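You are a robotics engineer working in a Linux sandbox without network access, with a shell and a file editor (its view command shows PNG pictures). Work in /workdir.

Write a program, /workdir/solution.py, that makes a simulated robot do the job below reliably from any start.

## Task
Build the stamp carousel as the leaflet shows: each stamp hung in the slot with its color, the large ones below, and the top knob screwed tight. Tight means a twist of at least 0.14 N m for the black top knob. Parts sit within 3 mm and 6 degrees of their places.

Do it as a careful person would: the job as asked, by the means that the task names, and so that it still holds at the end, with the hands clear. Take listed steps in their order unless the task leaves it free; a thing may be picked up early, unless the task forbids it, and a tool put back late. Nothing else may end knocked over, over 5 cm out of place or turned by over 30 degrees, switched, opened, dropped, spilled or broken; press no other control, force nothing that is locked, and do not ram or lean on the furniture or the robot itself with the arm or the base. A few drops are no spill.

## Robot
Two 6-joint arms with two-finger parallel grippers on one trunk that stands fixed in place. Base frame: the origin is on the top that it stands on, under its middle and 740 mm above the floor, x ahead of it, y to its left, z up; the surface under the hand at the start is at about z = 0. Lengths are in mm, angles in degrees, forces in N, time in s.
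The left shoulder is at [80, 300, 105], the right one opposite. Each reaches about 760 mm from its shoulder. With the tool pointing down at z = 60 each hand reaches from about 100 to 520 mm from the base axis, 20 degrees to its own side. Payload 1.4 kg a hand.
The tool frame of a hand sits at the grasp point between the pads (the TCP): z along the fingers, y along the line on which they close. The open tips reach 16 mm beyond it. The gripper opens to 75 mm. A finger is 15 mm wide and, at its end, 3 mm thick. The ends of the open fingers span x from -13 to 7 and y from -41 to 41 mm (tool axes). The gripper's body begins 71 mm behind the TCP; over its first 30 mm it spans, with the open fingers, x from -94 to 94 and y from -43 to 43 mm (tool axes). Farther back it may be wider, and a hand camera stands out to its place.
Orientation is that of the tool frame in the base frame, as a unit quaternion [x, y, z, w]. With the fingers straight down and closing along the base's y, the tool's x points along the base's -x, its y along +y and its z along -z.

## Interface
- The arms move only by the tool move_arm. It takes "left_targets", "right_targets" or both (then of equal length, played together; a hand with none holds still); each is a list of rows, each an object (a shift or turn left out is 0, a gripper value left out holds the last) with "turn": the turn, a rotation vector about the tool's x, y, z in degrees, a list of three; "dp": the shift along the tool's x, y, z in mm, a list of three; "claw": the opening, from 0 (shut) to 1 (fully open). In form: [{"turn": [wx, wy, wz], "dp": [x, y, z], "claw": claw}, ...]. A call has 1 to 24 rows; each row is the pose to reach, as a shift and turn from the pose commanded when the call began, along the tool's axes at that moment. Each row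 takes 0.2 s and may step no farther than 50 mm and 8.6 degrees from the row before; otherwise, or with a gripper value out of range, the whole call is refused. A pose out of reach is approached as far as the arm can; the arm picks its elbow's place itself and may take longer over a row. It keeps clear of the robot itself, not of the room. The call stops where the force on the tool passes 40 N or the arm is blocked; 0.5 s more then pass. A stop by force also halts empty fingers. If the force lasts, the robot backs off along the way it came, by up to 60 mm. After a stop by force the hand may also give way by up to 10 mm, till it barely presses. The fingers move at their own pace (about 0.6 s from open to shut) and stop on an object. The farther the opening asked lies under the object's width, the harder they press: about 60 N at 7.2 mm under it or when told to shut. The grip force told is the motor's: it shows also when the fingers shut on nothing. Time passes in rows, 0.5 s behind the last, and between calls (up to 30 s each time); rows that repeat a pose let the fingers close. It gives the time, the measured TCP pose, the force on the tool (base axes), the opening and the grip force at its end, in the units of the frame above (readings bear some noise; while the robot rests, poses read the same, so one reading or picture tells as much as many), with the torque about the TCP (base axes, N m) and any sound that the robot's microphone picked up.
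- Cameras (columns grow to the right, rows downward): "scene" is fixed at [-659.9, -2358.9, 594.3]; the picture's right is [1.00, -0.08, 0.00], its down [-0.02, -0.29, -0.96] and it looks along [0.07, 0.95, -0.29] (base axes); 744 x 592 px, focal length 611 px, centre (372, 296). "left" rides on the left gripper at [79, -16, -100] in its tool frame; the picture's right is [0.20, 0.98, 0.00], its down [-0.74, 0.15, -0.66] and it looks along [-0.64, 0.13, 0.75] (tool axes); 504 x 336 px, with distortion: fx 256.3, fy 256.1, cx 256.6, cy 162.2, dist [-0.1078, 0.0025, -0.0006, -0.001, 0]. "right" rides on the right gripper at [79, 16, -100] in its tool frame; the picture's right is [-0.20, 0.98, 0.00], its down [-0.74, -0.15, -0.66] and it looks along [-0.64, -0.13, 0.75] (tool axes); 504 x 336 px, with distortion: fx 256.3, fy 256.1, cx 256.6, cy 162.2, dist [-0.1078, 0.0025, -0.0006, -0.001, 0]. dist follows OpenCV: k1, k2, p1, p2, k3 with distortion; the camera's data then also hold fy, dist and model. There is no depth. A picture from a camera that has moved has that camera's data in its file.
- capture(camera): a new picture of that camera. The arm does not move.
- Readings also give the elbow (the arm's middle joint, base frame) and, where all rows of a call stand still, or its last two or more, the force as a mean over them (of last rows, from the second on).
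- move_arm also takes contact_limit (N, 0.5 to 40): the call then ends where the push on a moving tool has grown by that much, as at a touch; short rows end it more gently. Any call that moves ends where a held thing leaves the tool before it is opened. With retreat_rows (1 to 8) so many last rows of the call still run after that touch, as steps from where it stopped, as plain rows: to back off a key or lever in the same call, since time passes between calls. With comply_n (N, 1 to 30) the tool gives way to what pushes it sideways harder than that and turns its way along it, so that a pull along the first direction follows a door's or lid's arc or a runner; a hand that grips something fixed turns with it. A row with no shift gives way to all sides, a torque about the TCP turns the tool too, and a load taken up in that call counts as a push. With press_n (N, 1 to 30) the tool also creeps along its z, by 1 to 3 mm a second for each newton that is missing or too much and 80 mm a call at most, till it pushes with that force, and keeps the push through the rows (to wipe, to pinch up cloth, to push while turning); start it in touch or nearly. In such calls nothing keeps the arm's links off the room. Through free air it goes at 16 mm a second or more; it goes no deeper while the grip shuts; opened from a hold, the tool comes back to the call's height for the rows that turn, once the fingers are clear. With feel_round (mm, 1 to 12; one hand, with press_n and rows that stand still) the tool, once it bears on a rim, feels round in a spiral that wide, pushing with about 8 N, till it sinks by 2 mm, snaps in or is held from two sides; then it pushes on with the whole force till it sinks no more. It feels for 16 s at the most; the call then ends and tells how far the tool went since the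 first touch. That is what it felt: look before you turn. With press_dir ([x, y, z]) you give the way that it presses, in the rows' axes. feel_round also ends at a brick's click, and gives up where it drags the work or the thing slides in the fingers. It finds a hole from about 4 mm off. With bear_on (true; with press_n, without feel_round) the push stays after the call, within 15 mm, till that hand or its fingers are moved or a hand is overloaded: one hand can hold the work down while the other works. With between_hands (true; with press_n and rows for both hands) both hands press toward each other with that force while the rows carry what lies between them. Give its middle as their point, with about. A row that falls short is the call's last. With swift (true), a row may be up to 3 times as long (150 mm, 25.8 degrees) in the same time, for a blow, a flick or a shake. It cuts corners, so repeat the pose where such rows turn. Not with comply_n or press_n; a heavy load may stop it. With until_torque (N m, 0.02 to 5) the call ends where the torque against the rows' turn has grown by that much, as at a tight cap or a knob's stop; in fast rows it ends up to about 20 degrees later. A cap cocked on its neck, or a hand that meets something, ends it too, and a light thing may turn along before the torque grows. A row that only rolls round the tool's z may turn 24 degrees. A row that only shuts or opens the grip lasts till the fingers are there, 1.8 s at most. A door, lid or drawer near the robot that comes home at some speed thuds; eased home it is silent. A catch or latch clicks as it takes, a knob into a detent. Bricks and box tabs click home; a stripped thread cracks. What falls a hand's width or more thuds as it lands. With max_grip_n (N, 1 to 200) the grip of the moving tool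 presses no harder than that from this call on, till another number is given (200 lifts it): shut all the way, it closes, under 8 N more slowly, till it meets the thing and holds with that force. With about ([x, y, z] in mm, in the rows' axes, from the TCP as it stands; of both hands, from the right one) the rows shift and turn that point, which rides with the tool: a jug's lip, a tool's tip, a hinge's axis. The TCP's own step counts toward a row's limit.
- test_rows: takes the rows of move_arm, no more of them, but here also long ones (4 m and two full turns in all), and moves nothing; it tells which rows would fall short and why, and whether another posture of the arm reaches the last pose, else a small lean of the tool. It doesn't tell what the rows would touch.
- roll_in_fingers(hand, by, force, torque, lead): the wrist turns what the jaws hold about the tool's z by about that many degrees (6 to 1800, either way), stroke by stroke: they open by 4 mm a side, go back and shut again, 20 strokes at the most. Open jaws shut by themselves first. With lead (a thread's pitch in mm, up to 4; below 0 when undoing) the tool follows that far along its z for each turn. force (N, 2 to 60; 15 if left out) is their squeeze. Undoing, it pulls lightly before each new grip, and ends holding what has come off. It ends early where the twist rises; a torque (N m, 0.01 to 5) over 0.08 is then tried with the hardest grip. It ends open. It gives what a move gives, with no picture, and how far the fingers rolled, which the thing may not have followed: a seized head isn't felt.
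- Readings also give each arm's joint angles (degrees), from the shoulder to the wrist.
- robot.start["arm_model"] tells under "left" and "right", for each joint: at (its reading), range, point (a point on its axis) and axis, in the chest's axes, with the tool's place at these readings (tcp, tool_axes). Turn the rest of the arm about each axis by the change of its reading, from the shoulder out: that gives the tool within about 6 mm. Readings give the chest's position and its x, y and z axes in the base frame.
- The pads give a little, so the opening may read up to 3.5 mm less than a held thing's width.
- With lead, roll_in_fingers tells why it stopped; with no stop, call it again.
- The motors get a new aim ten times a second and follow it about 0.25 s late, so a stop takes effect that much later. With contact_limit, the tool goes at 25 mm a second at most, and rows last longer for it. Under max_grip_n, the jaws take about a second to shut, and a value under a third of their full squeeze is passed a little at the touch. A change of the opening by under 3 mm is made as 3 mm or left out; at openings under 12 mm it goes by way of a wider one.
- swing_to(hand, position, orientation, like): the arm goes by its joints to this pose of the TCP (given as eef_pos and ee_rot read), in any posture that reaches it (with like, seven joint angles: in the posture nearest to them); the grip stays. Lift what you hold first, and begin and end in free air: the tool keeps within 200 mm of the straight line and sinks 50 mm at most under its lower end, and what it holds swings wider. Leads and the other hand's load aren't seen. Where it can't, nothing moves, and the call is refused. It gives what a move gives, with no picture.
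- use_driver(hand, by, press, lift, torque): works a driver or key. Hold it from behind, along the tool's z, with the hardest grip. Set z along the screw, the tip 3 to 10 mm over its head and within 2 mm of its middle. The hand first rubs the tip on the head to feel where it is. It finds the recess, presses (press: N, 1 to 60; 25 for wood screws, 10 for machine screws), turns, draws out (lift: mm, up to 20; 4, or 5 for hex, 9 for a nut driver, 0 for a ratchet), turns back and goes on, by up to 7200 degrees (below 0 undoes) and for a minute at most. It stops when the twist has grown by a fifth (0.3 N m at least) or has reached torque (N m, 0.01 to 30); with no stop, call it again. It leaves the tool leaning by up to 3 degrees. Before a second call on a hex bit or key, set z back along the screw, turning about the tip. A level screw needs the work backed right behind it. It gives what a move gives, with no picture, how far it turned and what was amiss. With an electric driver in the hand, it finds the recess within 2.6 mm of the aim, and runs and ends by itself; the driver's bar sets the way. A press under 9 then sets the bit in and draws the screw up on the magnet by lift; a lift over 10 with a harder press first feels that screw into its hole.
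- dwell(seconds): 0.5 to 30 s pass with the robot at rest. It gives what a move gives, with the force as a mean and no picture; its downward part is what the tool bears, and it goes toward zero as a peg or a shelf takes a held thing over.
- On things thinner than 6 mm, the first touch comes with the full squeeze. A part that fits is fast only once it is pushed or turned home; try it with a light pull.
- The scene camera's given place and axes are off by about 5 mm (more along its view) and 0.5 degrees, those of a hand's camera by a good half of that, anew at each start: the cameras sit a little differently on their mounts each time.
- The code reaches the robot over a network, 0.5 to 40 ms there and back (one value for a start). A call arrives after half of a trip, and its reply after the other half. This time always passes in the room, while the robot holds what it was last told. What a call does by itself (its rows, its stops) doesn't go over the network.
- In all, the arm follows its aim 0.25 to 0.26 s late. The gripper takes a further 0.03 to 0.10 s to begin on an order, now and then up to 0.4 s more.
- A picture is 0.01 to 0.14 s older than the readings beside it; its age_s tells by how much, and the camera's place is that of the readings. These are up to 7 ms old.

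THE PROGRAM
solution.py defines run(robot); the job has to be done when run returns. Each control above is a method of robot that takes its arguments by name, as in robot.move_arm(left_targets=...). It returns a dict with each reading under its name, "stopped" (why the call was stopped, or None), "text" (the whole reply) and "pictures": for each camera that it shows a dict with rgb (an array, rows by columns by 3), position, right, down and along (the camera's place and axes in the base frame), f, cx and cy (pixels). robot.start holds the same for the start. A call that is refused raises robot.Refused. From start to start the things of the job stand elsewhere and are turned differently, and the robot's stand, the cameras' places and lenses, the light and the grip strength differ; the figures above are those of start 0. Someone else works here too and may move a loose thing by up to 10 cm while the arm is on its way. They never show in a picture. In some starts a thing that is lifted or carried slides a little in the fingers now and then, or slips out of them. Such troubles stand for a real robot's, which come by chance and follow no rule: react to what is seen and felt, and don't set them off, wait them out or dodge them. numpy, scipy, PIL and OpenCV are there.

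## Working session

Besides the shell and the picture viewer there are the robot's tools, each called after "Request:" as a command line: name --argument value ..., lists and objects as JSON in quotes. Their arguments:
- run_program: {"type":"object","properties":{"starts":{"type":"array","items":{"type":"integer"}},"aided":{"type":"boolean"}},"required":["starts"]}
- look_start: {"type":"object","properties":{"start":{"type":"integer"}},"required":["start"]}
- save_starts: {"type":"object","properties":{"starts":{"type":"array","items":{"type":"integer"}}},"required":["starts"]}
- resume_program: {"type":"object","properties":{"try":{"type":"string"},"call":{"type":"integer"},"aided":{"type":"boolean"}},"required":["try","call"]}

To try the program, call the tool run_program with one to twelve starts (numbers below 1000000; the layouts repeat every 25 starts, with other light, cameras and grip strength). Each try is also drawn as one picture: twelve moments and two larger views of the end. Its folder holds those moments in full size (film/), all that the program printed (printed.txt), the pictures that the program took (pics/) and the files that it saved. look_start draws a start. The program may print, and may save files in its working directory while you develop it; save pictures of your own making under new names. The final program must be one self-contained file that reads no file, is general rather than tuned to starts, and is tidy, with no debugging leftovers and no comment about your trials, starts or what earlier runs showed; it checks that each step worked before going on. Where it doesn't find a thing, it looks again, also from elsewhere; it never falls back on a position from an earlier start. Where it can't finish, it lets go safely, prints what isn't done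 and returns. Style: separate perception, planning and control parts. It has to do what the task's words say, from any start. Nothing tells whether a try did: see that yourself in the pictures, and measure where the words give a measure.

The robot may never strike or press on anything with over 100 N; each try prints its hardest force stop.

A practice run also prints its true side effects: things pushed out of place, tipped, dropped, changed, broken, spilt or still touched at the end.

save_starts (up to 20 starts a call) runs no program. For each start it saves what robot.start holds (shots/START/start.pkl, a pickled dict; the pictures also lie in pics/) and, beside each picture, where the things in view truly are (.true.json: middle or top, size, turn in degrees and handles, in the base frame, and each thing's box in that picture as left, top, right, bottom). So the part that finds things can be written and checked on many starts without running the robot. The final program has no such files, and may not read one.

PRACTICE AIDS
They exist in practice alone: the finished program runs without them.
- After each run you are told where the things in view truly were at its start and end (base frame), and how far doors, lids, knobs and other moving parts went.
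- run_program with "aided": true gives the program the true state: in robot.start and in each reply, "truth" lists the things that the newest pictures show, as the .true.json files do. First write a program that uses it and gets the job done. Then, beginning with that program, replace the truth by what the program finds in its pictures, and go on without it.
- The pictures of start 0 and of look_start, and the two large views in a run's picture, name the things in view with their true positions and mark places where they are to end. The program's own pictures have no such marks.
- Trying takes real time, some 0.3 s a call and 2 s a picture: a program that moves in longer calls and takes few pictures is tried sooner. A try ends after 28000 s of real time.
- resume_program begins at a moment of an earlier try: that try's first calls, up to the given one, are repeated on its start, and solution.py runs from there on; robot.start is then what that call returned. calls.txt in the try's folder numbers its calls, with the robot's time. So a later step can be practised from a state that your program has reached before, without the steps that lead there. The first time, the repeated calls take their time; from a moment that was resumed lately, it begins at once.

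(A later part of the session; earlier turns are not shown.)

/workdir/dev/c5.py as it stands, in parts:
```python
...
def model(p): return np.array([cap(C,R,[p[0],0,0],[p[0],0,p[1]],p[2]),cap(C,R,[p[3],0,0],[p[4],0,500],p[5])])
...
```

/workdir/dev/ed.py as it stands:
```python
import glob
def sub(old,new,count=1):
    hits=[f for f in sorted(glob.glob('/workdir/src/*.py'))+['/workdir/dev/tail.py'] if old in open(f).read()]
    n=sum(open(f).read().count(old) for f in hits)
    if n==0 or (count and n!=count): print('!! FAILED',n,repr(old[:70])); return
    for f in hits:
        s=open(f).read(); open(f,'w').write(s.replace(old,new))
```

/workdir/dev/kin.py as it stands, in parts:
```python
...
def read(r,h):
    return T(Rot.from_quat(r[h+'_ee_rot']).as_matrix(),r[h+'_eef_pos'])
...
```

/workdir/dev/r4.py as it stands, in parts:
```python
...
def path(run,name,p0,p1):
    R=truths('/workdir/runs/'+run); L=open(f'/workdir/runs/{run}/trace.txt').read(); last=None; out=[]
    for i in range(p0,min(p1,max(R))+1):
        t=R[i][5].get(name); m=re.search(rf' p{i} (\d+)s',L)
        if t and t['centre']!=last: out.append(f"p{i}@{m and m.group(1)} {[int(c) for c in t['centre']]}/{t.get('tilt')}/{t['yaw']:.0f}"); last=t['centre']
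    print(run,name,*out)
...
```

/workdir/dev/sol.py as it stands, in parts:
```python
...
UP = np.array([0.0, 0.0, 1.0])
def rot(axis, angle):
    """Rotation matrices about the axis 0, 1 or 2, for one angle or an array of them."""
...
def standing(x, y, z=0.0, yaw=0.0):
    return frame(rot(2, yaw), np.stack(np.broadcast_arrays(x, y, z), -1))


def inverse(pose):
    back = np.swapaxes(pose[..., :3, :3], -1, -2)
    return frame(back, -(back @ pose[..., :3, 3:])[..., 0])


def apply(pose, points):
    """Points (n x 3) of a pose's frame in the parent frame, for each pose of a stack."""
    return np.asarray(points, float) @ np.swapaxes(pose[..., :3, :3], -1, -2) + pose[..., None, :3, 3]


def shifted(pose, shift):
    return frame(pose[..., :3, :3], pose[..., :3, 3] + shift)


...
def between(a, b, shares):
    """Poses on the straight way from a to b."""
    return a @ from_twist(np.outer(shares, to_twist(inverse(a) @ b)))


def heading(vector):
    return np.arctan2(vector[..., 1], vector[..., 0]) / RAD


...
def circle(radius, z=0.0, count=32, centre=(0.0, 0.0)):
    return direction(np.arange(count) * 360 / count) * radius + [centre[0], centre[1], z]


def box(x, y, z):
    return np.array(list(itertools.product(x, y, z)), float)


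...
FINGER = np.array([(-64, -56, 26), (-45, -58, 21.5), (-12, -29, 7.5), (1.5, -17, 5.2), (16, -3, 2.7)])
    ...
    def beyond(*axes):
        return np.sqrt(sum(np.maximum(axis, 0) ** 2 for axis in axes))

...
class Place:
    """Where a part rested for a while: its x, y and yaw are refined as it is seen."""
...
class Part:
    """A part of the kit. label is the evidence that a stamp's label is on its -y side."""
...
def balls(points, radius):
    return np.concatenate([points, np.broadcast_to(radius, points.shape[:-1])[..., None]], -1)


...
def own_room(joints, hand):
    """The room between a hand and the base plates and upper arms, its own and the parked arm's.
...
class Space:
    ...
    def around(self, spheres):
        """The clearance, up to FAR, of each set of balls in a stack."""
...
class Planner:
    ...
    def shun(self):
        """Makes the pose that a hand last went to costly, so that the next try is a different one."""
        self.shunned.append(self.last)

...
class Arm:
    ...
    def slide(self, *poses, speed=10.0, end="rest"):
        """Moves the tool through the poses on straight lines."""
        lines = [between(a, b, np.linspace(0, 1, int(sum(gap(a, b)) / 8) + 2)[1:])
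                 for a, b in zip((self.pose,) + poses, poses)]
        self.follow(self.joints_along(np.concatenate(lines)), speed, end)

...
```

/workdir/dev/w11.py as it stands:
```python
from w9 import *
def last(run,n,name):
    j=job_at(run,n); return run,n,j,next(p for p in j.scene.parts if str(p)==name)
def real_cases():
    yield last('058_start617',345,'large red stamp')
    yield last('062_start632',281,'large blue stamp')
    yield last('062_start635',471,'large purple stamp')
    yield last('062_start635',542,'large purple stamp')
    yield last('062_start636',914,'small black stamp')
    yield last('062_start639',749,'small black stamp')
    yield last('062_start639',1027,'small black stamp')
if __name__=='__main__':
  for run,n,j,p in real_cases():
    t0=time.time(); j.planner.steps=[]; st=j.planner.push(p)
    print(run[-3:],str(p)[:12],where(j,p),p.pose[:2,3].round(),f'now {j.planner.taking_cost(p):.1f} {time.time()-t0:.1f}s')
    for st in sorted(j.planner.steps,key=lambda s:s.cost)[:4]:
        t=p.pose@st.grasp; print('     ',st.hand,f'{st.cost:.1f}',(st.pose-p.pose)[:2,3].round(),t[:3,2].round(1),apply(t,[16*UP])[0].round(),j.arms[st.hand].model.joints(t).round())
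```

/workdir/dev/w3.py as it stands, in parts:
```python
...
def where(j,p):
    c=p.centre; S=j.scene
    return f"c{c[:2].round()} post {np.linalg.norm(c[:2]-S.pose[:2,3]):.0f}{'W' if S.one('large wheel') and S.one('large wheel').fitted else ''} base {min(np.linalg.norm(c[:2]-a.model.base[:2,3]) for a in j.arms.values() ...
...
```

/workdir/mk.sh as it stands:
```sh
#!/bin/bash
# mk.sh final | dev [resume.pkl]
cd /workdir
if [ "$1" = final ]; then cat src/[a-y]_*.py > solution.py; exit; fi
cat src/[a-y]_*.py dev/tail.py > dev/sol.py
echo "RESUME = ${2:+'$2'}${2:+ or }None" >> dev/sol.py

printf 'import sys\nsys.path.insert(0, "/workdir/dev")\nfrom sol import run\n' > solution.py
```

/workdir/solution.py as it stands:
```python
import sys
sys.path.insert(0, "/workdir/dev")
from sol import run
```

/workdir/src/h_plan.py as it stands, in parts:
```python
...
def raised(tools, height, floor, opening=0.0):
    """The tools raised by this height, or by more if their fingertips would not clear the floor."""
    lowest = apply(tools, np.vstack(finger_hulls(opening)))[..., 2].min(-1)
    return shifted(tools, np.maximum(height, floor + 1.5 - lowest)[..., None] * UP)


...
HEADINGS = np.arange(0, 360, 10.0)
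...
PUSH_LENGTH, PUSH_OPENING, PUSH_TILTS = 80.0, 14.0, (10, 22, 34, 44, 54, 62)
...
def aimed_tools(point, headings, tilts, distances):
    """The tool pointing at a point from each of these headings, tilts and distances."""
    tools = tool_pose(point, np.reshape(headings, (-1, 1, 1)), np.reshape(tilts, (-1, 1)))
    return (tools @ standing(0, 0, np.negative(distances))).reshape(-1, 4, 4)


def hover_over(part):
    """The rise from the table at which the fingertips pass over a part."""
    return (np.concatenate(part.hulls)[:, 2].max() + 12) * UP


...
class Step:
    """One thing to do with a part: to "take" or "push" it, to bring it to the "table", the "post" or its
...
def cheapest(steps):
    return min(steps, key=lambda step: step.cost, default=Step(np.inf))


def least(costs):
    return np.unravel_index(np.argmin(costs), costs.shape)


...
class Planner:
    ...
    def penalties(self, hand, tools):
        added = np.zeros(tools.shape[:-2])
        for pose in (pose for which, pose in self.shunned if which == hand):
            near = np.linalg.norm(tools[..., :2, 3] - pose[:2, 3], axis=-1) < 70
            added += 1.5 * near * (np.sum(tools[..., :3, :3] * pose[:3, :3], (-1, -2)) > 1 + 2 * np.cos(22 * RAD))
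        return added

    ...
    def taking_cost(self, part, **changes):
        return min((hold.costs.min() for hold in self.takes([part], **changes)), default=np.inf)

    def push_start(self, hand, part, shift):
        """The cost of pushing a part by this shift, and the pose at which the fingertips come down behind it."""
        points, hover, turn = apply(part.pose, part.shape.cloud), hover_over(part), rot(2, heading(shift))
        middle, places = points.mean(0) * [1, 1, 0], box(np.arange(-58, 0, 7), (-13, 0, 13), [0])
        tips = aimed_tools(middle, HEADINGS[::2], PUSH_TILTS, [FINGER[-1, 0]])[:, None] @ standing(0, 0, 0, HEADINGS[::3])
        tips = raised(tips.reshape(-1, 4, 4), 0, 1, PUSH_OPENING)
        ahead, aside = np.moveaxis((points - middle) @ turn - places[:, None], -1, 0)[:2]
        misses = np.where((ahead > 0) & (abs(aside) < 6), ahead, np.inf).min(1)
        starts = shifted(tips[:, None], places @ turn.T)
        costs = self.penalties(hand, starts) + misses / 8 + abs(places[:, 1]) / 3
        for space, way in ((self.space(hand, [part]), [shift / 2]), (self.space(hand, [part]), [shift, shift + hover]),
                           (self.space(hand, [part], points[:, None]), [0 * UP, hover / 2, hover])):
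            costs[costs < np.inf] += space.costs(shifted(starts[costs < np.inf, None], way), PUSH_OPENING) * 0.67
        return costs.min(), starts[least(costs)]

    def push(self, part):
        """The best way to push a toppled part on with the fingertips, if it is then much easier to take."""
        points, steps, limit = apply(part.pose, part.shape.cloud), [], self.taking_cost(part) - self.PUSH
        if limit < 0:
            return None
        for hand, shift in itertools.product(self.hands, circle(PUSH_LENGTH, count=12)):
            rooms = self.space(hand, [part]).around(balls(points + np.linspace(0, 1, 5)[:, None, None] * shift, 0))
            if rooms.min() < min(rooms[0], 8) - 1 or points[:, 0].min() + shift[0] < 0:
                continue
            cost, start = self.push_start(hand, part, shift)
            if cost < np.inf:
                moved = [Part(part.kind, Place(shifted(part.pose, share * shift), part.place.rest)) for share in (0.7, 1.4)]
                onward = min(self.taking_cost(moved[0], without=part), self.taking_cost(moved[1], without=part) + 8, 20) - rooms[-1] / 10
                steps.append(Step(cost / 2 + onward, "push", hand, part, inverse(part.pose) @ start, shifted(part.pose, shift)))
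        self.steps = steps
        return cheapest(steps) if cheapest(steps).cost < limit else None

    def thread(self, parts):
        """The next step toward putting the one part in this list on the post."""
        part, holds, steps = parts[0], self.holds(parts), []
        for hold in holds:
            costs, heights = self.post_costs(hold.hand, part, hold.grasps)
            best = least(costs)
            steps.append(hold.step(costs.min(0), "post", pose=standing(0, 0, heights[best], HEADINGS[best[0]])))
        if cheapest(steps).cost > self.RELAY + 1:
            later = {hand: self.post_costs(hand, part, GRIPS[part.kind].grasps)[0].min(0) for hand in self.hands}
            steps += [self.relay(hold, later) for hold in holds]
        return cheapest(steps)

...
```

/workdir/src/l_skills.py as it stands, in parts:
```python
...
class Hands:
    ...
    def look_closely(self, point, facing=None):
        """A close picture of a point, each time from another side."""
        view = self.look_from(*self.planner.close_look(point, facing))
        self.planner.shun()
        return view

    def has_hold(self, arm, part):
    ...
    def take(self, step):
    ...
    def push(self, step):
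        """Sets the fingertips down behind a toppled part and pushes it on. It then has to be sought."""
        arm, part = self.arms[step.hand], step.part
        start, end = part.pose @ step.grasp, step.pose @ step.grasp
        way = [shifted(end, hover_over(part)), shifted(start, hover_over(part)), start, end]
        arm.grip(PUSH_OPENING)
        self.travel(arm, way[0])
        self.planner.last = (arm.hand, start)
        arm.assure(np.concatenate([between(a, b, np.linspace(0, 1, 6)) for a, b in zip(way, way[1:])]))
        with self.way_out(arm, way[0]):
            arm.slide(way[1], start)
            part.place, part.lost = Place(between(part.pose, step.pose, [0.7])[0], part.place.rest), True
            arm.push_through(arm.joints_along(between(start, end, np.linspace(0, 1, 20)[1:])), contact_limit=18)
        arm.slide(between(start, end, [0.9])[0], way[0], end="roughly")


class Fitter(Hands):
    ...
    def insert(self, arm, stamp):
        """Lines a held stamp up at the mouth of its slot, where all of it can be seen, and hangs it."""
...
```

```bash
cd /workdir; cp -r src /tmp/src_066; cat > /tmp/e1.py <<'EOF'
import sys; sys.path.insert(0,'/workdir/dev')
from ed import sub
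s=open('/workdir/src/h_plan.py').read()
a=s.index('    def push_start(self'); b=s.index('    def thread(self, parts)')
new='''    def push_start(self, hand, part, shift):
        """The cost of pushing a part by this shift, and the pose at which the fingertips come down behind it."""
        points, hover, turn = apply(part.pose, part.shape.cloud), hover_over(part), rot(2, heading(shift))
        middle, places = points.mean(0) * [1, 1, 0], box(np.arange(-58, 0, 7), (-13, 0, 13), [0])
        tips = aimed_tools(middle, HEADINGS[::2], PUSH_TILTS, [FINGER[-1, 0]])[:, None] @ standing(0, 0, 0, HEADINGS[::3])
        starts = shifted(raised(tips.reshape(-1, 1, 4, 4), 0, 1, PUSH_OPENING), places @ turn.T)
        ahead, aside = np.moveaxis((points - middle) @ turn - places[:, None], -1, 0)[:2]
        lead_in = np.where((ahead > 0) & (abs(aside) < 6), ahead, np.inf).min(1)
        costs = 2 * self.penalties(hand, starts) + lead_in / 16 + abs(places[:, 1]) / 6
        touching, clear = self.space(hand, [part]), self.space(hand, [part], points[:, None])
        for space, way in ((touching, [shift / 2]), (touching, [shift, shift + hover]), (clear, [0 * UP, hover / 2, hover])):
            costs[costs < np.inf] += space.costs(shifted(starts[costs < np.inf, None], way), PUSH_OPENING) / 3
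        loop = box(np.linspace(0, 1, 6), (0, 1), [0])[:, :2] @ [shift, hover]
        joints = clear.model.joints(shifted(starts[costs < np.inf, None], loop)).reshape(-1, 6)
        rooms = np.nan_to_num(own_room(joints, hand)).reshape(-1, len(loop)).min(1)
        costs[costs < np.inf] += np.maximum(9 - rooms, 0) ** 2 / 4
        self.dbg = rooms[costs[costs < np.inf].argmin()] if len(rooms) else None
        return costs.min(), starts[least(costs)]

    def push(self, part):
        """The best way to push a toppled part on with the fingertips, if it is then much easier to take.
        It may come to lie short of the end of the push, or beyond."""
        points, steps, limit = apply(part.pose, part.shape.cloud), [], self.taking_cost(part) - self.PUSH
        if limit < 0:
            return None
        for hand, shift in itertools.product(self.hands, circle(PUSH_LENGTH, count=12)):
            rooms = self.space(hand, [part]).around(balls(points + np.linspace(0, 1, 5)[:, None, None] * shift, 0))
            if rooms.min() < min(rooms[0], 8) - 1 or points[:, 0].min() + shift[0] < 0:
                continue
            cost, start = self.push_start(hand, part, shift)
            if cost < np.inf:
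                short, far = (Part(part.kind, Place(shifted(part.pose, share * shift), part.place.rest))
                              for share in (0.7, 1.4))
                cost += min(self.taking_cost(short, without=part), self.taking_cost(far, without=part) + 8, 20)
                steps.append(Step(cost - rooms[-1] / 10, "push", hand, part, inverse(part.pose) @ start,
                                  shifted(part.pose, shift), angle=self.dbg))
        self.steps = steps
        return cheapest(steps) if cheapest(steps).cost < limit else None

'''
open('/workdir/src/h_plan.py','w').write(s[:a]+new+s[b:])
EOF
python3 /tmp/e1.py; ./mk.sh dev; sed -i "s/print('     ',st.hand,f'{st.cost:.1f}',/print('     ',st.hand,f'{st.cost:.1f} room {st.angle:.1f}',/" dev/w11.py; cd dev; timeout 550 python3 w11.py
```

```text
617 large red st c[105. 385.] post 499W base 94 mast 399 leaf 439 [154. 368.] now inf 16.8s
      left 1.6 room 8.9 [ 0. 80.] [-0.5  0.4 -0.7] [128. 340.   9.] [ -3.   6. 139.  72. -26. -61.]
      left 1.9 room 9.6 [40. 69.] [-0.5  0.4 -0.7] [118. 332.  10.] [-10.  10. 140.  69. -22. -36.]
      left 2.7 room 9.3 [80.  0.] [-0.1 -0.4 -0.9] [126. 390.   6.] [ 51.  -6. 138.  66.   9.  63.]
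      left 3.4 room 12.7 [ 69. -40.] [-0.6  0.  -0.8] [115. 399.   8.] [ 38.   8. 133.  66. -22. -26.]
632 large blue s c[110. 303.] post 251W base 50 mast 323 leaf 421 [111. 355.] now inf 11.5s
      left 16.9 room 5.6 [ 0. 80.] [-0.5  0.4 -0.7] [123. 270.  10.] [-25.  16. 133.  73.  -8. -51.]
      left 23.8 room 5.4 [ -0. -80.] [-0.5  0.4 -0.7] [123. 330.  10.] [ -9.  11. 138.  69. -19. -39.]
      left 27.5 room 8.9 [-40.  69.] [-0.5  0.4 -0.7] [151. 285.  10.] [-19.  19. 128.  74. -12. -46.]
635 large purple c[116. 317.] post 286W base 69 mast 338 leaf 427 [138. 364.] now inf 10.5s
      left 0.4 room 10.4 [69. 40.] [-0.5  0.4 -0.7] [125. 339.   9.] [ -2.   9. 137.  76. -27. -63.]
      left 1.9 room 10.4 [40. 69.] [-0.5  0.4 -0.7] [126. 338.   9.] [ -2.   9. 136.  76. -27. -63.]
      left 9.9 room 9.3 [ 40. -69.] [-0.4 -0.4 -0.8] [116. 384.   4.] [ 46.  17. 128.  72.  -5.   3.]
      left 11.3 room 10.6 [ 0. 80.] [-0.5  0.4 -0.7] [127. 338.   9.] [ -2.   9. 136.  76. -27. -63.]
635 large purple c[108. 275.] post 267W base 64 mast 295 leaf 435 [131. 321.] now inf 11.2s
      left 15.5 room 4.7 [40. 69.] [-0.6  0.  -0.8] [123. 277.   4.] [ -6.  12. 135.  70.   1.  -7.]
      left 20.7 room 5.5 [ -0. -80.] [-0.5 -0.2 -0.8] [132. 341.   4.] [ 23.  15. 131.  71.  -4.   0.]
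      left 26.1 room 6.5 [ 0. 80.] [-0.6  0.  -0.8] [132. 281.   7.] [  1.  11. 134.  72.  -3. -31.]
      left 26.7 room 8.4 [-40.  69.] [-0.6  0.  -0.8] [160. 253.   7.] [ -5.  17. 127.  74.   1. -36.]
636 small black  c[ 104. -320.] post 278W base 46 mast 336 leaf 440 [ 130. -358.] now inf 11.5s
      right 3.3 room 9.6 [ 40. -69.] [-0.6  0.  -0.8] [ 123. -323.    7.] [-13.   8. 138.  68.   7.  22.]
      right 7.8 room 3.7 [ 69. -40.] [-0.5 -0.2 -0.8] [ 117. -319.    8.] [ -5.   2. 141.  69.  13.  42.]
      right 12.6 room 8.7 [ -0. -80.] [-0.6  0.  -0.8] [ 125. -323.    7.] [-13.   8. 137.  68.   7.  22.]
      right 24.4 room 8.6 [ 0. 80.] [-0.6  0.  -0.8] [ 125. -390.    7.] [-29.  12. 132.  67.  16.   8.]
639 small black  c[ 140. -294.] post 380W base 76 mast 326 leaf 400 [ 181. -273.] now 11.0 7.7s
      right 1.4 room 7.2 [40. 69.] [-0.1 -0.6 -0.8] [ 131. -326.    8.] [ 27. -13. 148.  65.  24.  42.]
      right 1.4 room 9.7 [ 0. 80.] [-0.5  0.2 -0.8] [ 153. -303.    9.] [   1.   -3.  138.   75.  -14. -102.]
      left 1.7 room 18.5 [69. 40.] [-0.3 -0.6 -0.7] [ 139. -281.   10.] [-68.  53.  67.  30.  33. -79.]
      right 2.1 room 11.7 [69. 40.] [-0.1 -0.6 -0.8] [ 145. -277.    8.] [ 39.  -3. 140.  67.  19.  54.]
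639 small black  c[ 140. -295.] post 381W base 76 mast 326 leaf 400 [ 181. -274.] now 13.2 10.9s
      right 1.2 room 12.6 [69. 40.] [-0.5 -0.2 -0.8] [ 140. -311.    8.] [ -2.   5. 137.  68.  10.  42.]
      right 1.2 room 16.3 [80.  0.] [-0.1 -0.6 -0.8] [ 151. -275.    8.] [ 43.   3. 138.  64.  17.  28.]
      right 1.4 room 10.1 [ 0. 80.] [-0.5  0.2 -0.8] [ 153. -311.    8.] [ -1.   3. 135.  71. -13. -74.]
      left 1.8 room 18.2 [69. 40.] [-0.3 -0.6 -0.7] [ 139. -282.   10.] [-68.  53.  67.  30.  33. -79.]
```

```bash
cd /workdir; cat > /tmp/e2.py <<'EOF'
import sys; sys.path.insert(0,'/workdir/dev')
from ed import sub
sub("        self.dbg = rooms[costs[costs < np.inf].argmin()] if len(rooms) else None\n","")
sub(", angle=self.dbg))","))")
sub("        self.steps = steps\n","")
EOF
python3 /tmp/e2.py; ls runs | tail -30; for r in 063 064 065 066; do for d in runs/${r}_*; do echo $d; head -3 $d/trace.txt | cut -c1-150; done; done; sed -n 120,200p dev/tail.py
```

```text
058_start612
058_start613
058_start614
058_start615
058_start616
058_start617
058_start618
058_start619
058_start620
058_start621
058_start622
059_start617
060_start617
061_start617
062_start630
062_start631
062_start632
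062_start633
062_start634
062_start635
062_start636
062_start637
062_start638
062_start639
062_start640
062_start641
063_start632
064_start635
065_start636
066_start639
runs/063_start632
[229 p0 0s] TAKE left small green stamp cost 4.6 tilt 12 way 0 ang 0.0 [179.2 322.2   0. ]
[230 p0 454s]        reply {'left_wrist_force': [1.6, 2.0, 4.1], 'left_mean force': [1.05, 1.72, 3.16], 'left_finger_force': 0.0, 'right_mean force': 
[231 p0 460s]        reply {'left_wrist_force': [1.9, 2.4, 2.4], 'left_finger_force': 0.2}
runs/064_start635
[451 p0 0s] TAKE left knob cost 4.7 tilt 25 way 0 ang 0.0 [210.1 223.2   0. ]
[452 p0 932s]        reply {'left_wrist_force': [1.5, -2.3, -4.2], 'left_mean force': [1.37, -2.48, -4.13], 'left_finger_force': 0.1, 'right_mean forc
[453 p0 937s]        reply {'left_wrist_force': [0.9, 3.9, 3.8], 'left_finger_force': 0.1}
runs/065_start636
[891 p0 0s] TAKE right small red stamp cost 13.3 tilt -30 way 6 ang 0.0 [ 129.3 -324.8    0. ]
[891 p0 0s]   close look [ 129.3 -324.8   45.7]
[892 p0 1882s]        reply {'left_wrist_force': [-1.9, 2.5, 0.1], 'left_finger_force': 0.0}
runs/066_start639
[692 p0 0s] TAKE right small green stamp cost 7.5 tilt -15 way 4 ang 0.0 [ 148.5 -319.9    0. ]
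[693 p0 1452s]        reply {'left_mean force': [0.83, -0.61, 2.32], 'right_wrist_force': [3.7, 0.6, 4.2], 'right_mean force': [3.2, 1.94, 4.55], 'rig
[694 p0 1455s]        reply {'right_wrist_force': [1.2, 1.4, 2.8], 'right_finger_force': 0.0}
        if p.kind in STAMPS:
            if str(p) not in _R.pairs: out.append('?' + str(p)); continue
            t, tw = _R.pairs[str(p)]; n = WHEELS[job.scene.wheel_for(p).kind]
            d = np.subtract(t['centre'], tw['centre']); a = heading(d) - tw['yaw']; a -= wrap(a, 360 / n[1])
            y = wrap(t['yaw'] - 90 - tw['yaw'] - a); o = np.hypot(*d[:2]) - n[0] + SEAT_INSET
            out.append(('!' + str(p) + ' ' if abs(y) > 6 or abs(o) > 3 else '') + f"{y:.0f}/{o:.1f}/{p.color[:2]}{a % 360 * n[1] / 360:.0f}")
    print('VERDICT', ' '.join(out))
_wrap(Job, 'finish', None, lambda r, s: _verdict(s))
def _look(r, s, arm, reply=None): r.index = _R.pics if reply is None else 0; r.opening = arm.opening; r.truth = dict(_R.truth); _pk.dump((r.index, arm.hand, r.joints, r.sense, r.opening, r.truth), open('views.pkl', 'ab'))
_wrap(Hands, 'look', None, _look)
def _record(name):
    def pre(s, v, p, *a):
        kept, s.map.sightings = s.map.sightings, []
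        shapes = [q.shape for q in s.parts]
        for q in s.parts: q.shape = None
        with open('rec.pkl', 'ab') as f: _pk.dump((name, v.index, v.model.hand, v.joints, v.sense, v.opening, s, s.parts.index(p), bool(a and a[0]), v.truth), f)
        s.map.sightings = kept
        for q, sh in zip(s.parts, shapes): q.shape = sh
    _wrap(Scene, name, pre)
for _n in ('measure_held', 'measure_wheel', 'measure_hung', 'measure', 'measure_threaded'): _record(_n)
_run = run
def run(robot):
    global _R
    _R = _Rec(robot); t0 = _tm.time()
    try:
        if RESUME:
            global UNTIL
            path = next(p for p in RESUME.split(',') if p.split('/')[0].split('_')[1] == _os.getcwd().split('_')[-1]).replace('/', '/st/')
            job = _pk.load(open(f'/workdir/runs/{path}.pkl', 'rb')); job.robot = _R; _R.n = int(_os.path.basename(path))
            if UNTIL: UNTIL += _R.n
            for a in job.arms.values(): a.robot = _R
            for p in job.scene.parts: p.__dict__.setdefault('taken', [])
            job.__dict__.setdefault('active', None); job.__dict__.setdefault('focus', None); job.planner.__dict__.setdefault('wanted', None); _JOB.append(job)
            Job.begin = lambda s: None
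            if not job.scene.one('large wheel').resting: Job.make_room = lambda s: None
            try: job.build()
            except (Unfinished, Trouble) as reason: print(f"Stopping: {reason}.")
            job.finish()
        else: _run(_R)
    except SystemExit: pass
    except Exception:
        import traceback; open('crash.txt', 'w').write(traceback.format_exc()); print('CRASH', *traceback.format_exc().splitlines()[-4:])
    finally: print(f'calls {_R.n} pics {_R.pics} clock {_R.clock:.0f} real {_tm.time() - t0:.0f} cpu {_tm.process_time():.0f}')
_wrap(Job, 'push', lambda s, st: _log('  push from', st.part.pose[:3, 3], 'lean', lean_of(st.part.pose), 'by', (st.pose - st.part.pose)[:2, 3], 'axis', st.part.pose[:2, 2], 'tool z', (st.part.pose @ st.grasp)[:3, 2]))
if _os.path.exists('/workdir/dev/EXP'): exec(open('/workdir/dev/EXP').read())
```

```bash
cd /workdir; cat dev/EXP.stress; rm -f dev/VERBOSE; echo 130 > dev/UNTIL; ./mk.sh dev 062_start636/914,058_start617/345,062_start635/471,062_start639/749; ls runs/062_start636/st | sort -n | tr '\n' ' ' | tail -c 300; echo; ls runs/058_start617/st | sort -n | tr '\n' ' ' | tail -c 200
```

```text
_left = {'base': 2, 'large stamp': 1, 'small stamp': 1}; _done = set()
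def _let_go(s, a, part):
    rng = np.random.default_rng(_R.n); _done.add(part)
    try: a.slide(a.pose @ frame(rot(0, rng.uniform(-14, 14)) @ rot(1, rng.choice([-12, 14]))))
    except Trouble: pass
    _log('DROP', part, part.pose[:3, 3]); s.release(a, 40); raise Trouble('dropped')
def _drop2(r, s, st):
    near = min(np.linalg.norm(st.pose[:2, 3] - a.model.base[:2, 3]) for a in s.arms.values())
    if st.part.kind in STAMPS and lean_of(st.pose) < 45 and near < 150 and st.part not in _done and _left['base']:
        _left['base'] -= 1; _let_go(s, s.arms[st.hand], st.part)
_wrap(Job, 'take', None, _drop2)
def _drop3(s, a, part):
    hung = sum(p.fitted for p in s.scene.all_of(part.kind))
    if part not in _done and _left[part.kind] and hung >= 2 and s.scene.miss_of(part)[1] < -45:
        _left[part.kind] -= 1; _let_go(s, a, part)
_wrap(Job, 'insert', _drop3)
pkl 574.pkl 586.pkl 597.pkl 611.pkl 620.pkl 632.pkl 635.pkl 637.pkl 646.pkl 657.pkl 667.pkl 678.pkl 688.pkl 691.pkl 714.pkl 726.pkl 736.pkl 745.pkl 755.pkl 759.pkl 774.pkl 783.pkl 795.pkl 816.pkl 828.pkl 839.pkl 858.pkl 875.pkl 891.pkl 904.pkl 914.pkl 924.pkl 935.pkl 944.pkl 956.pkl 966.pkl 979.pkl 
487.pkl 496.pkl 507.pkl 516.pkl 527.pkl 536.pkl 549.pkl 560.pkl 573.pkl 579.pkl 601.pkl 605.pkl 608.pkl 619.pkl 630.pkl 643.pkl 657.pkl 670.pkl 680.pkl 691.pkl 702.pkl 712.pkl 725.pkl 736.pkl 750.pkl 
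```

Request:
resume_program --try "062_start636" --call 914 --aided true

```text
start 636: the program ran to its end; ended at 2352 s after 133 calls; force stops 0; side effects: none; picture: runs/067_start636/film.png
truly, at the start (base frame, mm): long wooden sleeve middle [504.0, -325.0, 33.0], turned 65.0 degrees; large stamp wheel middle [421.0, 55.0, 15.0], turned -50.0 degrees; large yellow stamp middle [205.0, 153.0, 32.0], turned -178.0 degrees; large purple stamp middle [339.0, 261.0, 32.0], turned 158.0 degrees; large green stamp middle [410.0, 248.0, 32.0], turned -102.0 degrees; large pink stamp middle [65.0, -153.0, 32.0], turned 63.0 degrees; large teal stamp middle [229.0, 264.0, 32.0], turned 41.0 degrees; large orange stamp middle [169.0, -183.0, 32.0], turned -150.0 degrees; short wooden sleeve middle [360.0, -290.0, 23.0], turned -120.0 degrees; small stamp wheel middle [422.0, -456.0, 15.0], turned -175.0 degrees; small black stamp middle [158.0, -392.0, 29.0], turned 109.0 degrees; small orange stamp middle [264.0, -371.0, 29.0], turned -71.0 degrees; small green stamp middle [233.0, -187.0, 29.0], turned 92.0 degrees; small red stamp middle [132.0, -324.0, 29.0], turned -164.0 degrees; small blue stamp middle [230.0, -51.0, 29.0], turned 34.0 degrees; small yellow stamp middle [272.0, -279.0, 29.0], turned -169.0 degrees
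truly, at the end (base frame, mm): large stamp wheel middle [335.0, -160.0, 98.0], turned -177.0 degrees; large red stamp middle [264.0, -164.0, 75.0], turned -87.0 degrees; large blue stamp middle [288.0, -211.0, 75.0], turned -42.0 degrees; large pink stamp middle [381.0, -108.0, 75.0], turned 145.0 degrees; large teal stamp middle [332.0, -90.0, 75.0], turned -177.0 degrees; large orange stamp middle [283.0, -114.0, 75.0], turned -132.0 degrees; short wooden sleeve middle [335.0, -160.0, 136.0], turned -125.0 degrees; small stamp wheel middle [335.0, -160.0, 173.0], turned 103.0 degrees; small black stamp middle [160.0, -430.0, 11.0], turned 38.0 degrees; small orange stamp middle [286.0, -145.0, 153.0], turned -106.0 degrees; small green stamp middle [297.0, -194.0, 153.0], turned -46.0 degrees; small red stamp middle [347.0, -209.0, 153.0], turned 12.0 degrees; small blue stamp middle [384.0, -176.0, 153.0], turned 74.0 degrees; small yellow stamp middle [373.0, -125.0, 153.0], turned 132.0 degrees; brass collar middle [294.0, -442.0, 4.0], turned 81.0 degrees; black top knob middle [480.0, -271.0, 15.0], turned 17.0 degrees
calls 1047 pics 26 clock 2352 real 236 cpu 138
```

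Request:
resume_program --try "058_start617" --call 345 --aided true

```text
start 617: the program ran to its end; ended at 1020 s after 137 calls; force stops 0; side effects: none; picture: runs/068_start617/film.png
truly, at the start (base frame, mm): long wooden sleeve middle [456.0, -45.0, 33.0], turned 65.0 degrees; large stamp wheel middle [384.0, 153.0, 15.0], turned -90.0 degrees; large red stamp middle [156.0, 363.0, 32.0], turned 96.0 degrees; large blue stamp middle [242.0, 276.0, 32.0], turned 24.0 degrees; large yellow stamp middle [455.0, 356.0, 32.0], turned -108.0 degrees; large purple stamp middle [189.0, 204.0, 32.0], turned 103.0 degrees; large green stamp middle [420.0, 32.0, 32.0], turned -174.0 degrees; large pink stamp middle [137.0, 9.0, 32.0], turned -162.0 degrees; large teal stamp middle [362.0, -203.0, 32.0], turned -150.0 degrees; large orange stamp middle [120.0, -62.0, 32.0], turned 81.0 degrees; short wooden sleeve middle [492.0, 4.0, 23.0], turned 19.0 degrees; small stamp wheel middle [424.0, -313.0, 15.0], turned 180.0 degrees; small black stamp middle [226.0, -366.0, 29.0], turned -178.0 degrees; small orange stamp middle [428.0, -146.0, 29.0], turned -29.0 degrees; small green stamp middle [154.0, -247.0, 29.0], turned -16.0 degrees; small red stamp middle [396.0, -422.0, 29.0], turned 154.0 degrees
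truly, at the end (base frame, mm): long wooden sleeve middle [335.0, -59.0, 51.0], turned 22.0 degrees; large stamp wheel middle [335.0, -60.0, 98.0], turned -92.0 degrees; large blue stamp middle [382.0, -111.0, 75.0], turned 44.0 degrees; large yellow stamp middle [404.0, -62.0, 75.0], turned 88.0 degrees; large purple stamp middle [385.0, -13.0, 75.0], turned 133.0 degrees; large green stamp middle [337.0, 9.0, 75.0], turned 177.0 degrees; large pink stamp middle [287.0, -10.0, 75.0], turned -136.0 degrees; large teal stamp middle [264.0, -59.0, 75.0], turned -92.0 degrees; large orange stamp middle [284.0, -110.0, 75.0], turned -47.0 degrees; short wooden sleeve middle [492.0, 4.0, 23.0], turned 19.0 degrees; small stamp wheel middle [424.0, -313.0, 15.0], turned 180.0 degrees; small black stamp middle [226.0, -366.0, 29.0], turned -178.0 degrees; small orange stamp middle [428.0, -146.0, 29.0], turned -29.0 degrees; small green stamp middle [154.0, -247.0, 29.0], turned -16.0 degrees; small red stamp middle [396.0, -422.0, 29.0], turned 154.0 degrees; small blue stamp middle [170.0, -138.0, 29.0], turned -97.0 degrees
Trying again: the large green stamp faces another way.
Trying again: the large green stamp faces another way.
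calls 482 pics 28 clock 1020 real 154 cpu 26
```

```bash
cd /workdir; grep -v "slide\|reply" runs/067_start636/trace.txt | cut -c1-190 | head -70; echo ------; grep -v "slide\|reply" runs/068_start617/trace.txt | cut -c1-190 | head -70
```

```text
[914 p0 0s] TAKE right small red stamp cost 0.1 tilt 25 way 0 ang 0.0 [200.2 -24.3   0. ]
[919 p1 1938s]   seen sup 0.90 n 146 x10 [ 1.9  0.3 -0.3  0.   0.  -3.4] label 14.4
[922 p1 1943s]   width 17.5
[924 p2 1945s]   held True sup 0.81 n 135 x4 [-1.   0.9  0.6  0.8  1.1 -0.3] label 14.4 yawerr -1 lean 1/1
[924 p2 1945s] SLOT right small red stamp cost 0.1 tilt 26 way 0 ang 0.0 
[927 p3 1953s]   held True sup 0.81 n 139 x2 [-4.5 -1.  -1.5 -1.2  4.1 -4.1] label 14.4 yawerr -0 lean 4/4
[927 p3 1953s]   wheel True sup 0.99 n 147 x1 [ -0.7   1.1 158. ] yaw -78.2 lean 0.1
[927 p3 1953s]   slot [ -0.9 -37.6   4.5  -1.2   3.9  -4.1]
[929 p4 1957s]   held True sup 0.62 n 55 x2 [-1.7 -0.5  0.5 -0.6  0.8  0. ] label 14.4 yawerr -0 lean 1/1
[929 p4 1957s]   wheel True sup 0.96 n 147 x1 [ -0.4   0.9 157.9] yaw -78.2 lean 0.1
[929 p4 1957s]   slot [-1.8  0.8  5.3 -0.4  0.8  0.2]
[930 p4 1960s]   release at [ 10.2 -49.  124.7]
[932 p4 1962s]   side look right tilt 35 aside -32
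[935 p5 1965s]   wheel True sup 0.94 n 137 x1 [ -0.1   0.4 157.7] yaw -78.1 lean 0.2
[935 p5 1965s]   hung True sup 0.79 n 156 x2 [ 0.8  0.9  0.3 -0.8  0.3 -0.6] TRUE yaw -1 out -1.6
[935 p5 1965s] PUSH right small black stamp cost 3.3 tilt -116 way 0 ang 0.0 [ 169.5 -427.    13.3]
[935 p5 1965s]   push from [ 129.5 -357.7   13.3] lean 94.5 by [ 40.  -69.3] axis [-0.6  0.8] tool z [-0.6  0.  -0.8]
[942 p5 1995s] SEARCH small black stamp
[950 p8 2006s]   refind small black stamp (220, 0.7) True [-33.7  39. ] -15 label 0.0 lean 94 95
[950 p8 2006s] PUSH right small black stamp cost 12.2 tilt -93 way 0 ang 0.0 [ 123.8 -447.1   13.3]
[950 p8 2006s]   push from [ 123.8 -367.1   13.3] lean 94.5 by [ -0. -80.] axis [-0.3  0.9] tool z [-0.5 -0.2 -0.8]
[957 p8 2044s] SEARCH small black stamp
[965 p11 2055s]   refind small black stamp (220, 0.7) True [-15.1  46.5] -27 label 0.0 lean 94 95
[965 p11 2055s] PUSH right small black stamp cost 5.8 tilt 155 way 0 ang 0.0 [ 148.7 -446.    13.3]
[965 p11 2055s]   push from [ 108.7 -376.7   13.3] lean 94.5 by [ 40.  -69.3] axis [0.1 1. ] tool z [-0.3  0.5 -0.8]
[972 p11 2090s] SEARCH small black stamp
[980 p14 2104s]   refind small black stamp (220, 0.7) True [-29.7  49.2] 1 label 0.0 lean 94 95
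[980 p14 2104s] PUSH right small black stamp cost 6.3 tilt 157 way 0 ang 0.0 [ 147.  -445.3   13.3]
[980 p14 2104s]   push from [ 107.  -376.    13.3] lean 94.5 by [ 40.  -69.3] axis [0.1 1. ] tool z [-0.3  0.5 -0.8]
[987 p14 2142s] SEARCH small black stamp
[995 p17 2157s]   refind small black stamp (220, 0.7) True [-29.6  49.1] 0 label 0.0 lean 94 95
[995 p17 2157s] PUSH right small black stamp cost 7.2 tilt 158 way 0 ang 0.0 [ 145.4 -444.6   13.3]
[995 p17 2157s]   push from [ 105.4 -375.3   13.3] lean 94.5 by [ 40.  -69.3] axis [0.1 1. ] tool z [-0.3  0.5 -0.8]
[1002 p17 2193s] SEARCH small black stamp
[1010 p20 2208s]   refind small black stamp (220, 0.7) True [-28.4  47.8] 4 label 0.0 lean 94 95
[1010 p20 2208s] PUSH right small black stamp cost 11.9 tilt 165 way 0 ang 0.0 [ 105.  -456.    13.3]
[1010 p20 2208s]   push from [ 105.  -376.    13.3] lean 94.5 by [ -0. -80.] axis [0.1 1. ] tool z [-0.3  0.5 -0.8]
[1017 p20 2243s] SEARCH small black stamp
[1025 p23 2257s]   refind small black stamp (220, 0.7) True [-1.8 54. ] 1 label 0.0 lean 94 95
[1025 p23 2257s] PUSH right small black stamp cost 12.7 tilt -72 way 0 ang 0.0 [ 103.2 -458.    13.3]
[1025 p23 2257s]   push from [ 103.2 -378.    13.3] lean 94.5 by [ -0. -80.] axis [0. 1.] tool z [-0.7 -0.2 -0.7]
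[1032 p23 2292s] SEARCH small black stamp
[1040 p26 2303s]   refind small black stamp (220, 0.7) True [-4.2 48. ] -41 label 0.0 lean 94 95
[1040 p26 2303s] PUSH right small black stamp cost 0.8 tilt 27 way 0 ang 0.0 [ 139.  -455.2   13.3]
[1040 p26 2303s]   push from [  99.  -386.    13.3] lean 94.5 by [ 40.  -69.3] axis [0.7 0.7] tool z [-0.6  0.  -0.8]
------
[345 p0 0s] TURN right large purple stamp cost 2.2 tilt 25 way 0 ang -90 
[352 p1 734s]   wheel True sup 0.93 n 228 x1 [-0.3 -1.  83.4] yaw -90.7 lean 0.3
[352 p1 734s]   hung True sup 0.82 n 93 x2 [ 0.6  0.3  0.  -0.5 -1.2  0.6] TRUE yaw 1 out 0.0
[354 p1 738s]   width 21.4
[359 p2 753s]   held True sup 0.82 n 168 x1 [-1.3 -0.1  0.6 -0.2  1.8  1.8] label 2.5 yawerr 1 lean 2/1
[359 p2 753s]   wheel True sup 0.94 n 186 x1 [ 0.9 -0.3 82.9] yaw 178.9 lean 0.1
[359 p2 753s]   slot [  0.2 -37.2  10.1  -0.4   2.    3.2]
[361 p3 757s]   held True sup 0.71 n 70 x1 [-0.2 -0.3  0.1 -0.2  0.2  0. ] label 2.5 yawerr 1 lean 0/1
[361 p3 757s]   wheel True sup 0.94 n 165 x1 [ 0.7 -0.1 83.5] yaw 179.0 lean 0.3
[361 p3 757s]   slot [-1.1  0.5  3.9 -0.4 -0.1 -0.1]
[362 p3 760s]   release at [-50.8 -47.6  43.3]
[364 p3 762s]   side look right tilt 42 aside -4
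[367 p4 766s]   wheel True sup 0.94 n 180 x1 [-0.3  0.1 82.3] yaw 179.1 lean 0.1
[367 p4 766s]   hung True sup 0.82 n 208 x1 [-0.4  0.4  0.2 -0.6  0.2  0.8] TRUE yaw 0 out 0.0
[367 p4 766s] TAKE left large yellow stamp cost 0.7 tilt 25 way 0 ang 0.0 [453.4 358.5   0. ]
[373 p5 777s]   seen sup 0.70 n 184 x10 [-0.1  0.1  1.2  0.   0.  -2.2] label 10.8
[376 p5 781s]   width 21.8
[378 p6 783s]   held True sup 0.86 n 211 x1 [-0.9 -0.2  0.3 -1.   0.4  4.2] label 17.1 yawerr 0 lean 1/1
[378 p6 783s] SLOT left large yellow stamp cost 0.3 tilt 26 way 0 ang 0.0 
[381 p7 791s]   held True sup 0.91 n 211 x1 [-0.1 -0.2  0.  -0.2 -0.   0.4] label 17.1 yawerr 0 lean 0/1
[381 p7 791s]   wheel True sup 0.93 n 73 x1 [ 1.7  0.4 84.2] yaw 179.5 lean 0.5
[381 p7 791s]   slot [ -1.2 -38.9   7.3  -0.8  -0.1  -0. ]
[383 p8 795s]   held True sup 0.81 n 185 x1 [-0.   0.2 -0.2 -0.1  0.1  0.1] label 17.1 yawerr 0 lean 0/1
[383 p8 795s]   wheel True sup 0.70 n 123 x8 [-0.2  0.6 83.6] yaw 179.8 lean 2.0
[383 p8 795s]   slot [-0.1  2.7  5.7 -2.   0.2 -0.3]
[384 p8 798s]   release at [-67.9   1.2  42.3]
[386 p8 800s]   side look left tilt 42 aside -19
[389 p9 802s]   wheel True sup 0.94 n 144 x1 [ 1.9 -0.6 84.7] yaw 179.7 lean 0.6
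[389 p9 802s]   hung True sup 0.79 n 199 x3 [ 0.3 -2.3  0.4 -0.2  0.  -0.4] TRUE yaw 0 out 1.0
[389 p9 802s] TURN left large yellow stamp cost 0.1 tilt 25 way 0 ang 0.0 
[392 p10 808s]   wheel True sup 0.92 n 190 x1 [ 0.4 -0.6 83.7] yaw 179.5 lean 0.2
[392 p10 808s]   hung True sup 0.80 n 123 x5 [ 0.7 -2.3  0.  -0.1 -0.  -1.6] TRUE yaw 0 out 1.0
[394 p10 812s]   width 21.4
[397 p11 818s]   held True sup 0.82 n 191 x1 [-1.6  0.   1.1 -0.2 -0.1  0.6] label 2.7 yawerr -0 lean 0/1
[397 p11 818s]   wheel True sup 0.95 n 185 x1 [ 1.2  0.1 83.2] yaw 179.7 lean 0.1
[397 p11 818s]   slot [  1.5 -37.1  10.    0.1  -0.2   1.1]
[399 p12 821s]   held True sup 0.74 n 169 x15 [ 0.1 -0.  -0.6 -0.3  0.9  0.2] label 2.7 yawerr -0 lean 1/0
[399 p12 821s]   wheel True sup 0.92 n 136 x1 [ 0.7 -0.3 83.6] yaw -180.0 lean 0.2
[399 p12 821s]   slot [ 0.9  0.8  3.2 -0.7  0.8 -0.2]
[400 p12 824s]   release at [-69.7   0.4  44. ]
[402 p12 827s]   side look left tilt 42 aside -20
[405 p13 831s]   wheel True sup 0.97 n 134 x1 [ 1.2  1.2 83.9] yaw -179.7 lean 0.2
[405 p13 831s]   hung True sup 0.87 n 204 x1 [-0.9  0.9  0.3 -0.3  0.2  0.8] TRUE yaw 0 out 0.0
[405 p13 831s] TURN right large yellow stamp cost 2.7 tilt 25 way 0 ang -90 
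[411 p14 847s]   wheel True sup 0.91 n 201 x1 [-1.   2.2 83.5] yaw -180.0 lean 0.2
[411 p14 847s]   hung True sup 0.84 n 74 x1 [-0.9  0.5  0.3 -0.6 -0.4  0.8] TRUE yaw 0 out 0.0
[413 p14 852s]   width 21.6
[417 p15 866s]   held True sup 0.86 n 174 x2 [ 2.6  1.3 -0.1  0.7 -0.6 -0.6] label 2.5 yawerr 0 lean 1/1
[417 p15 866s]   wheel True sup 0.93 n 152 x1 [ 0.6 -1.1 83.1] yaw 91.4 lean 0.3
[417 p15 866s]   slot [  0.9 -37.9   9.1   1.   -0.3  -0.1]
[419 p16 870s]   held True sup 0.69 n 55 x1 [-0.9 -0.2 -0.4 -0.1  0.3 -0. ] label 2.5 yawerr 1 lean 0/0
[419 p16 870s]   wheel True sup 0.91 n 184 x1 [-0.4 -0.8 82.4] yaw 91.2 lean 0.3
[419 p16 870s]   slot [-1.   0.5  1.8 -0.   0.2  0.5]
[420 p16 873s]   release at [-1.8 69.6 44. ]
[422 p16 875s]   side look left tilt 42 aside 8
[426 p17 886s]   wheel True sup 0.97 n 120 x1 [ 0.1 -0.8 83.2] yaw 91.4 lean 0.2
[426 p17 886s]   hung True sup 0.84 n 206 x1 [-0.2 -0.3  0.5 -0.5 -0.1 -1. ] TRUE yaw 0 out 0.0
[426 p17 886s] TAKE left large green stamp cost 0.9 tilt 33 way 0 ang 0.0 [419.1  33.8   0. ]
[430 p18 895s]   seen sup 0.69 n 178 x10 [0.1 0.  1.3 0.  0.  0.7] label 2.2
[430 p18 895s]   TROUBLE the large green stamp faces another way
[430 p18 895s] TURN left large pink stamp cost 3.1 tilt 25 way 0 ang -90 
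[434 p19 906s]   wheel True sup 0.90 n 212 x1 [-0.5 -0.7 84.1] yaw 91.5 lean 0.2
[434 p19 906s]   hung True sup 0.76 n 168 x10 [ 1.3  0.   0.3 -0.5 -0.3 -2.4] TRUE yaw 0 out -0.6
[436 p19 910s]   width 21.4
[441 p20 926s]   held True sup 0.76 n 204 x15 [-1.8  0.6 -0.4  0.3  0.8  0.5] label 2.7 yawerr -1 lean 1/1
[441 p20 926s]   wheel True sup 0.96 n 210 x1 [-0.3 -1.4 83.6] yaw 0.9 lean 0.2
[441 p20 926s]   slot [ -0.1 -37.5  10.1   0.5   0.5   1.4]
[443 p21 930s]   held True sup 0.79 n 170 x15 [ 0.1  0.1 -0.2 -0.1  0.4 -0.1] label 2.7 yawerr -1 lean 0/1
[443 p21 930s]   wheel True sup 0.90 n 181 x1 [-1.1 -1.9 83.2] yaw 1.0 lean 0.2
[443 p21 930s]   slot [-0.1  0.9  3.6 -0.2  0.  -0.1]
```

```bash
cd /workdir; cat > /tmp/e3.py <<'EOF'
import sys; sys.path.insert(0,'/workdir/dev')
from ed import sub
sub('''        """Sets the fingertips down behind a toppled part and pushes it on. It then has to be sought."""''',
    '''        """Sets the fingertips down behind a toppled part and pushes it on, each time in another way.
        The part then has to be sought."""''')
sub('''        arm.slide(between(start, end, [0.9])[0], way[0], end="roughly")
''','''        self.planner.shun()
        arm.slide(between(start, end, [0.9])[0], way[0], end="roughly")
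''')
EOF
python3 /tmp/e3.py; echo 230 > dev/UNTIL; ./mk.sh dev 062_start636/914,058_start617/338,062_start635/451,062_start639/692,062_start632/229; cp dev/EXP.stress /tmp/EXP.stress; grep -n "DROP" runs/062_start63[2569]/trace.txt | cut -c1-120; awk 'length>125' src/*.py | head
```

```text
runs/062_start632/trace.txt:90:[221 p55 440s] DROP large blue stamp [130.7 395.9  77.2]
runs/062_start632/trace.txt:99:[239 p60 479s] DROP small green stamp [188.5 330.8  76. ]
runs/062_start632/trace.txt:128:[293 p71 584s] DROP large pink stamp [352.4 301.8  80.6]
runs/062_start632/trace.txt:345:[642 p152 1283s] DROP small red stamp [242.6 535.3 165. ]
runs/062_start635/trace.txt:90:[227 p60 461s] DROP large teal stamp [207.7 192.9  83.6]
runs/062_start635/trace.txt:165:[338 p85 695s] DROP large orange stamp [ 48.6 457.9  79.8]
runs/062_start635/trace.txt:222:[443 p108 920s] DROP large purple stamp [147.  386.9  76.3]
runs/062_start635/trace.txt:388:[749 p176 1586s] DROP small blue stamp [427.5 150.9 165.2]
runs/062_start636/trace.txt:113:[307 p78 647s] DROP large teal stamp [ 233.4 -220.5   83. ]
runs/062_start636/trace.txt:159:[429 p106 936s] DROP large pink stamp [  56.2 -144.    75.4]
runs/062_start636/trace.txt:328:[690 p166 1454s] DROP small green stamp [ 428.2 -133.3  164. ]
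runs/062_start636/trace.txt:437:[874 p208 1843s] DROP small black stamp [ 142.3 -383.6   76.2]
runs/062_start639/trace.txt:88:[248 p64 527s] DROP large teal stamp [206.8  18.2  83.1]
runs/062_start639/trace.txt:241:[503 p119 1082s] DROP large green stamp [185.7 353.   23.7]
runs/062_start639/trace.txt:346:[682 p158 1430s] DROP small black stamp [ 122.9 -196.7   76.8]
runs/062_start639/trace.txt:405:[822 p186 1732s] DROP small green stamp [240.4  68.  162.8]
        slips = [frame(rot(1, pitch), slide * UP) for pitch, slide in ((0, 0), (8, 0), (-8, 0), (0, -5), (16, -2), (-16, -2))]
```

Request:
resume_program --try "062_start636" --call 914 --aided true

```text
start 636: the program ran to its end; ended at 2787 s after 436 calls; force stops 0; side effects: none; picture: runs/069_start636/film.png
truly, at the start (base frame, mm): long wooden sleeve middle [504.0, -325.0, 33.0], turned 65.0 degrees; large stamp wheel middle [421.0, 55.0, 15.0], turned -50.0 degrees; large yellow stamp middle [205.0, 153.0, 32.0], turned -178.0 degrees; large purple stamp middle [339.0, 261.0, 32.0], turned 158.0 degrees; large green stamp middle [410.0, 248.0, 32.0], turned -102.0 degrees; large pink stamp middle [65.0, -153.0, 32.0], turned 63.0 degrees; large teal stamp middle [229.0, 264.0, 32.0], turned 41.0 degrees; large orange stamp middle [169.0, -183.0, 32.0], turned -150.0 degrees; short wooden sleeve middle [360.0, -290.0, 23.0], turned -120.0 degrees; small stamp wheel middle [422.0, -456.0, 15.0], turned -175.0 degrees; small black stamp middle [158.0, -392.0, 29.0], turned 109.0 degrees; small orange stamp middle [264.0, -371.0, 29.0], turned -71.0 degrees; small green stamp middle [233.0, -187.0, 29.0], turned 92.0 degrees; small red stamp middle [132.0, -324.0,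 29.0], turned -164.0 degrees; small blue stamp middle [230.0, -51.0, 29.0], turned 34.0 degrees; small yellow stamp middle [272.0, -279.0, 29.0], turned -169.0 degrees
truly, at the end (base frame, mm): long wooden sleeve middle [328.0, -157.0, 51.0], turned 70.0 degrees; large stamp wheel middle [328.0, -157.0, 98.0], turned 175.0 degrees; large red stamp middle [257.0, -151.0, 75.0], turned -96.0 degrees; large blue stamp middle [275.0, -200.0, 75.0], turned -50.0 degrees; large yellow stamp middle [322.0, -228.0, 75.0], turned -4.0 degrees; large purple stamp middle [373.0, -210.0, 75.0], turned 41.0 degrees; large green stamp middle [397.0, -163.0, 75.0], turned 85.0 degrees; large pink stamp middle [381.0, -112.0, 75.0], turned 137.0 degrees; large teal stamp middle [335.0, -87.0, 75.0], turned 175.0 degrees; large orange stamp middle [283.0, -104.0, 75.0], turned -140.0 degrees; short wooden sleeve middle [328.0, -157.0, 136.0], turned -134.0 degrees; small stamp wheel middle [328.0, -157.0, 173.0], turned 93.0 degrees; small black stamp middle [325.0, -104.0, 153.0], turned -176.0 degrees; small orange stamp middle [283.0, -134.0, 153.0], turned -115.0 degrees; small green stamp middle [285.0, -184.0, 153.0], turned -56.0 degrees; small red stamp middle [331.0, -207.0, 153.0], turned 3.0 degrees
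Trying again: the small black stamp is not where it was.
The carousel is built and its knob is tight.
VERDICT ?brass collar ?black top knob 0/-0.5/or7 1/-1.2/gr2 1/-0.1/bl4 0/-1.9/re3 1/1.1/bl0 -1/1.3/re0 0/0.3/te6 0/-1.8/bl1 0/-0.7/gr4 1/1.3/ye2 !large pink stamp 7/-0.5/pi5 1/-0.5/pu3 2/-1.5/or1 ?small yellow stamp
calls 1350 pics 68 clock 2787 real 591 cpu 92
```

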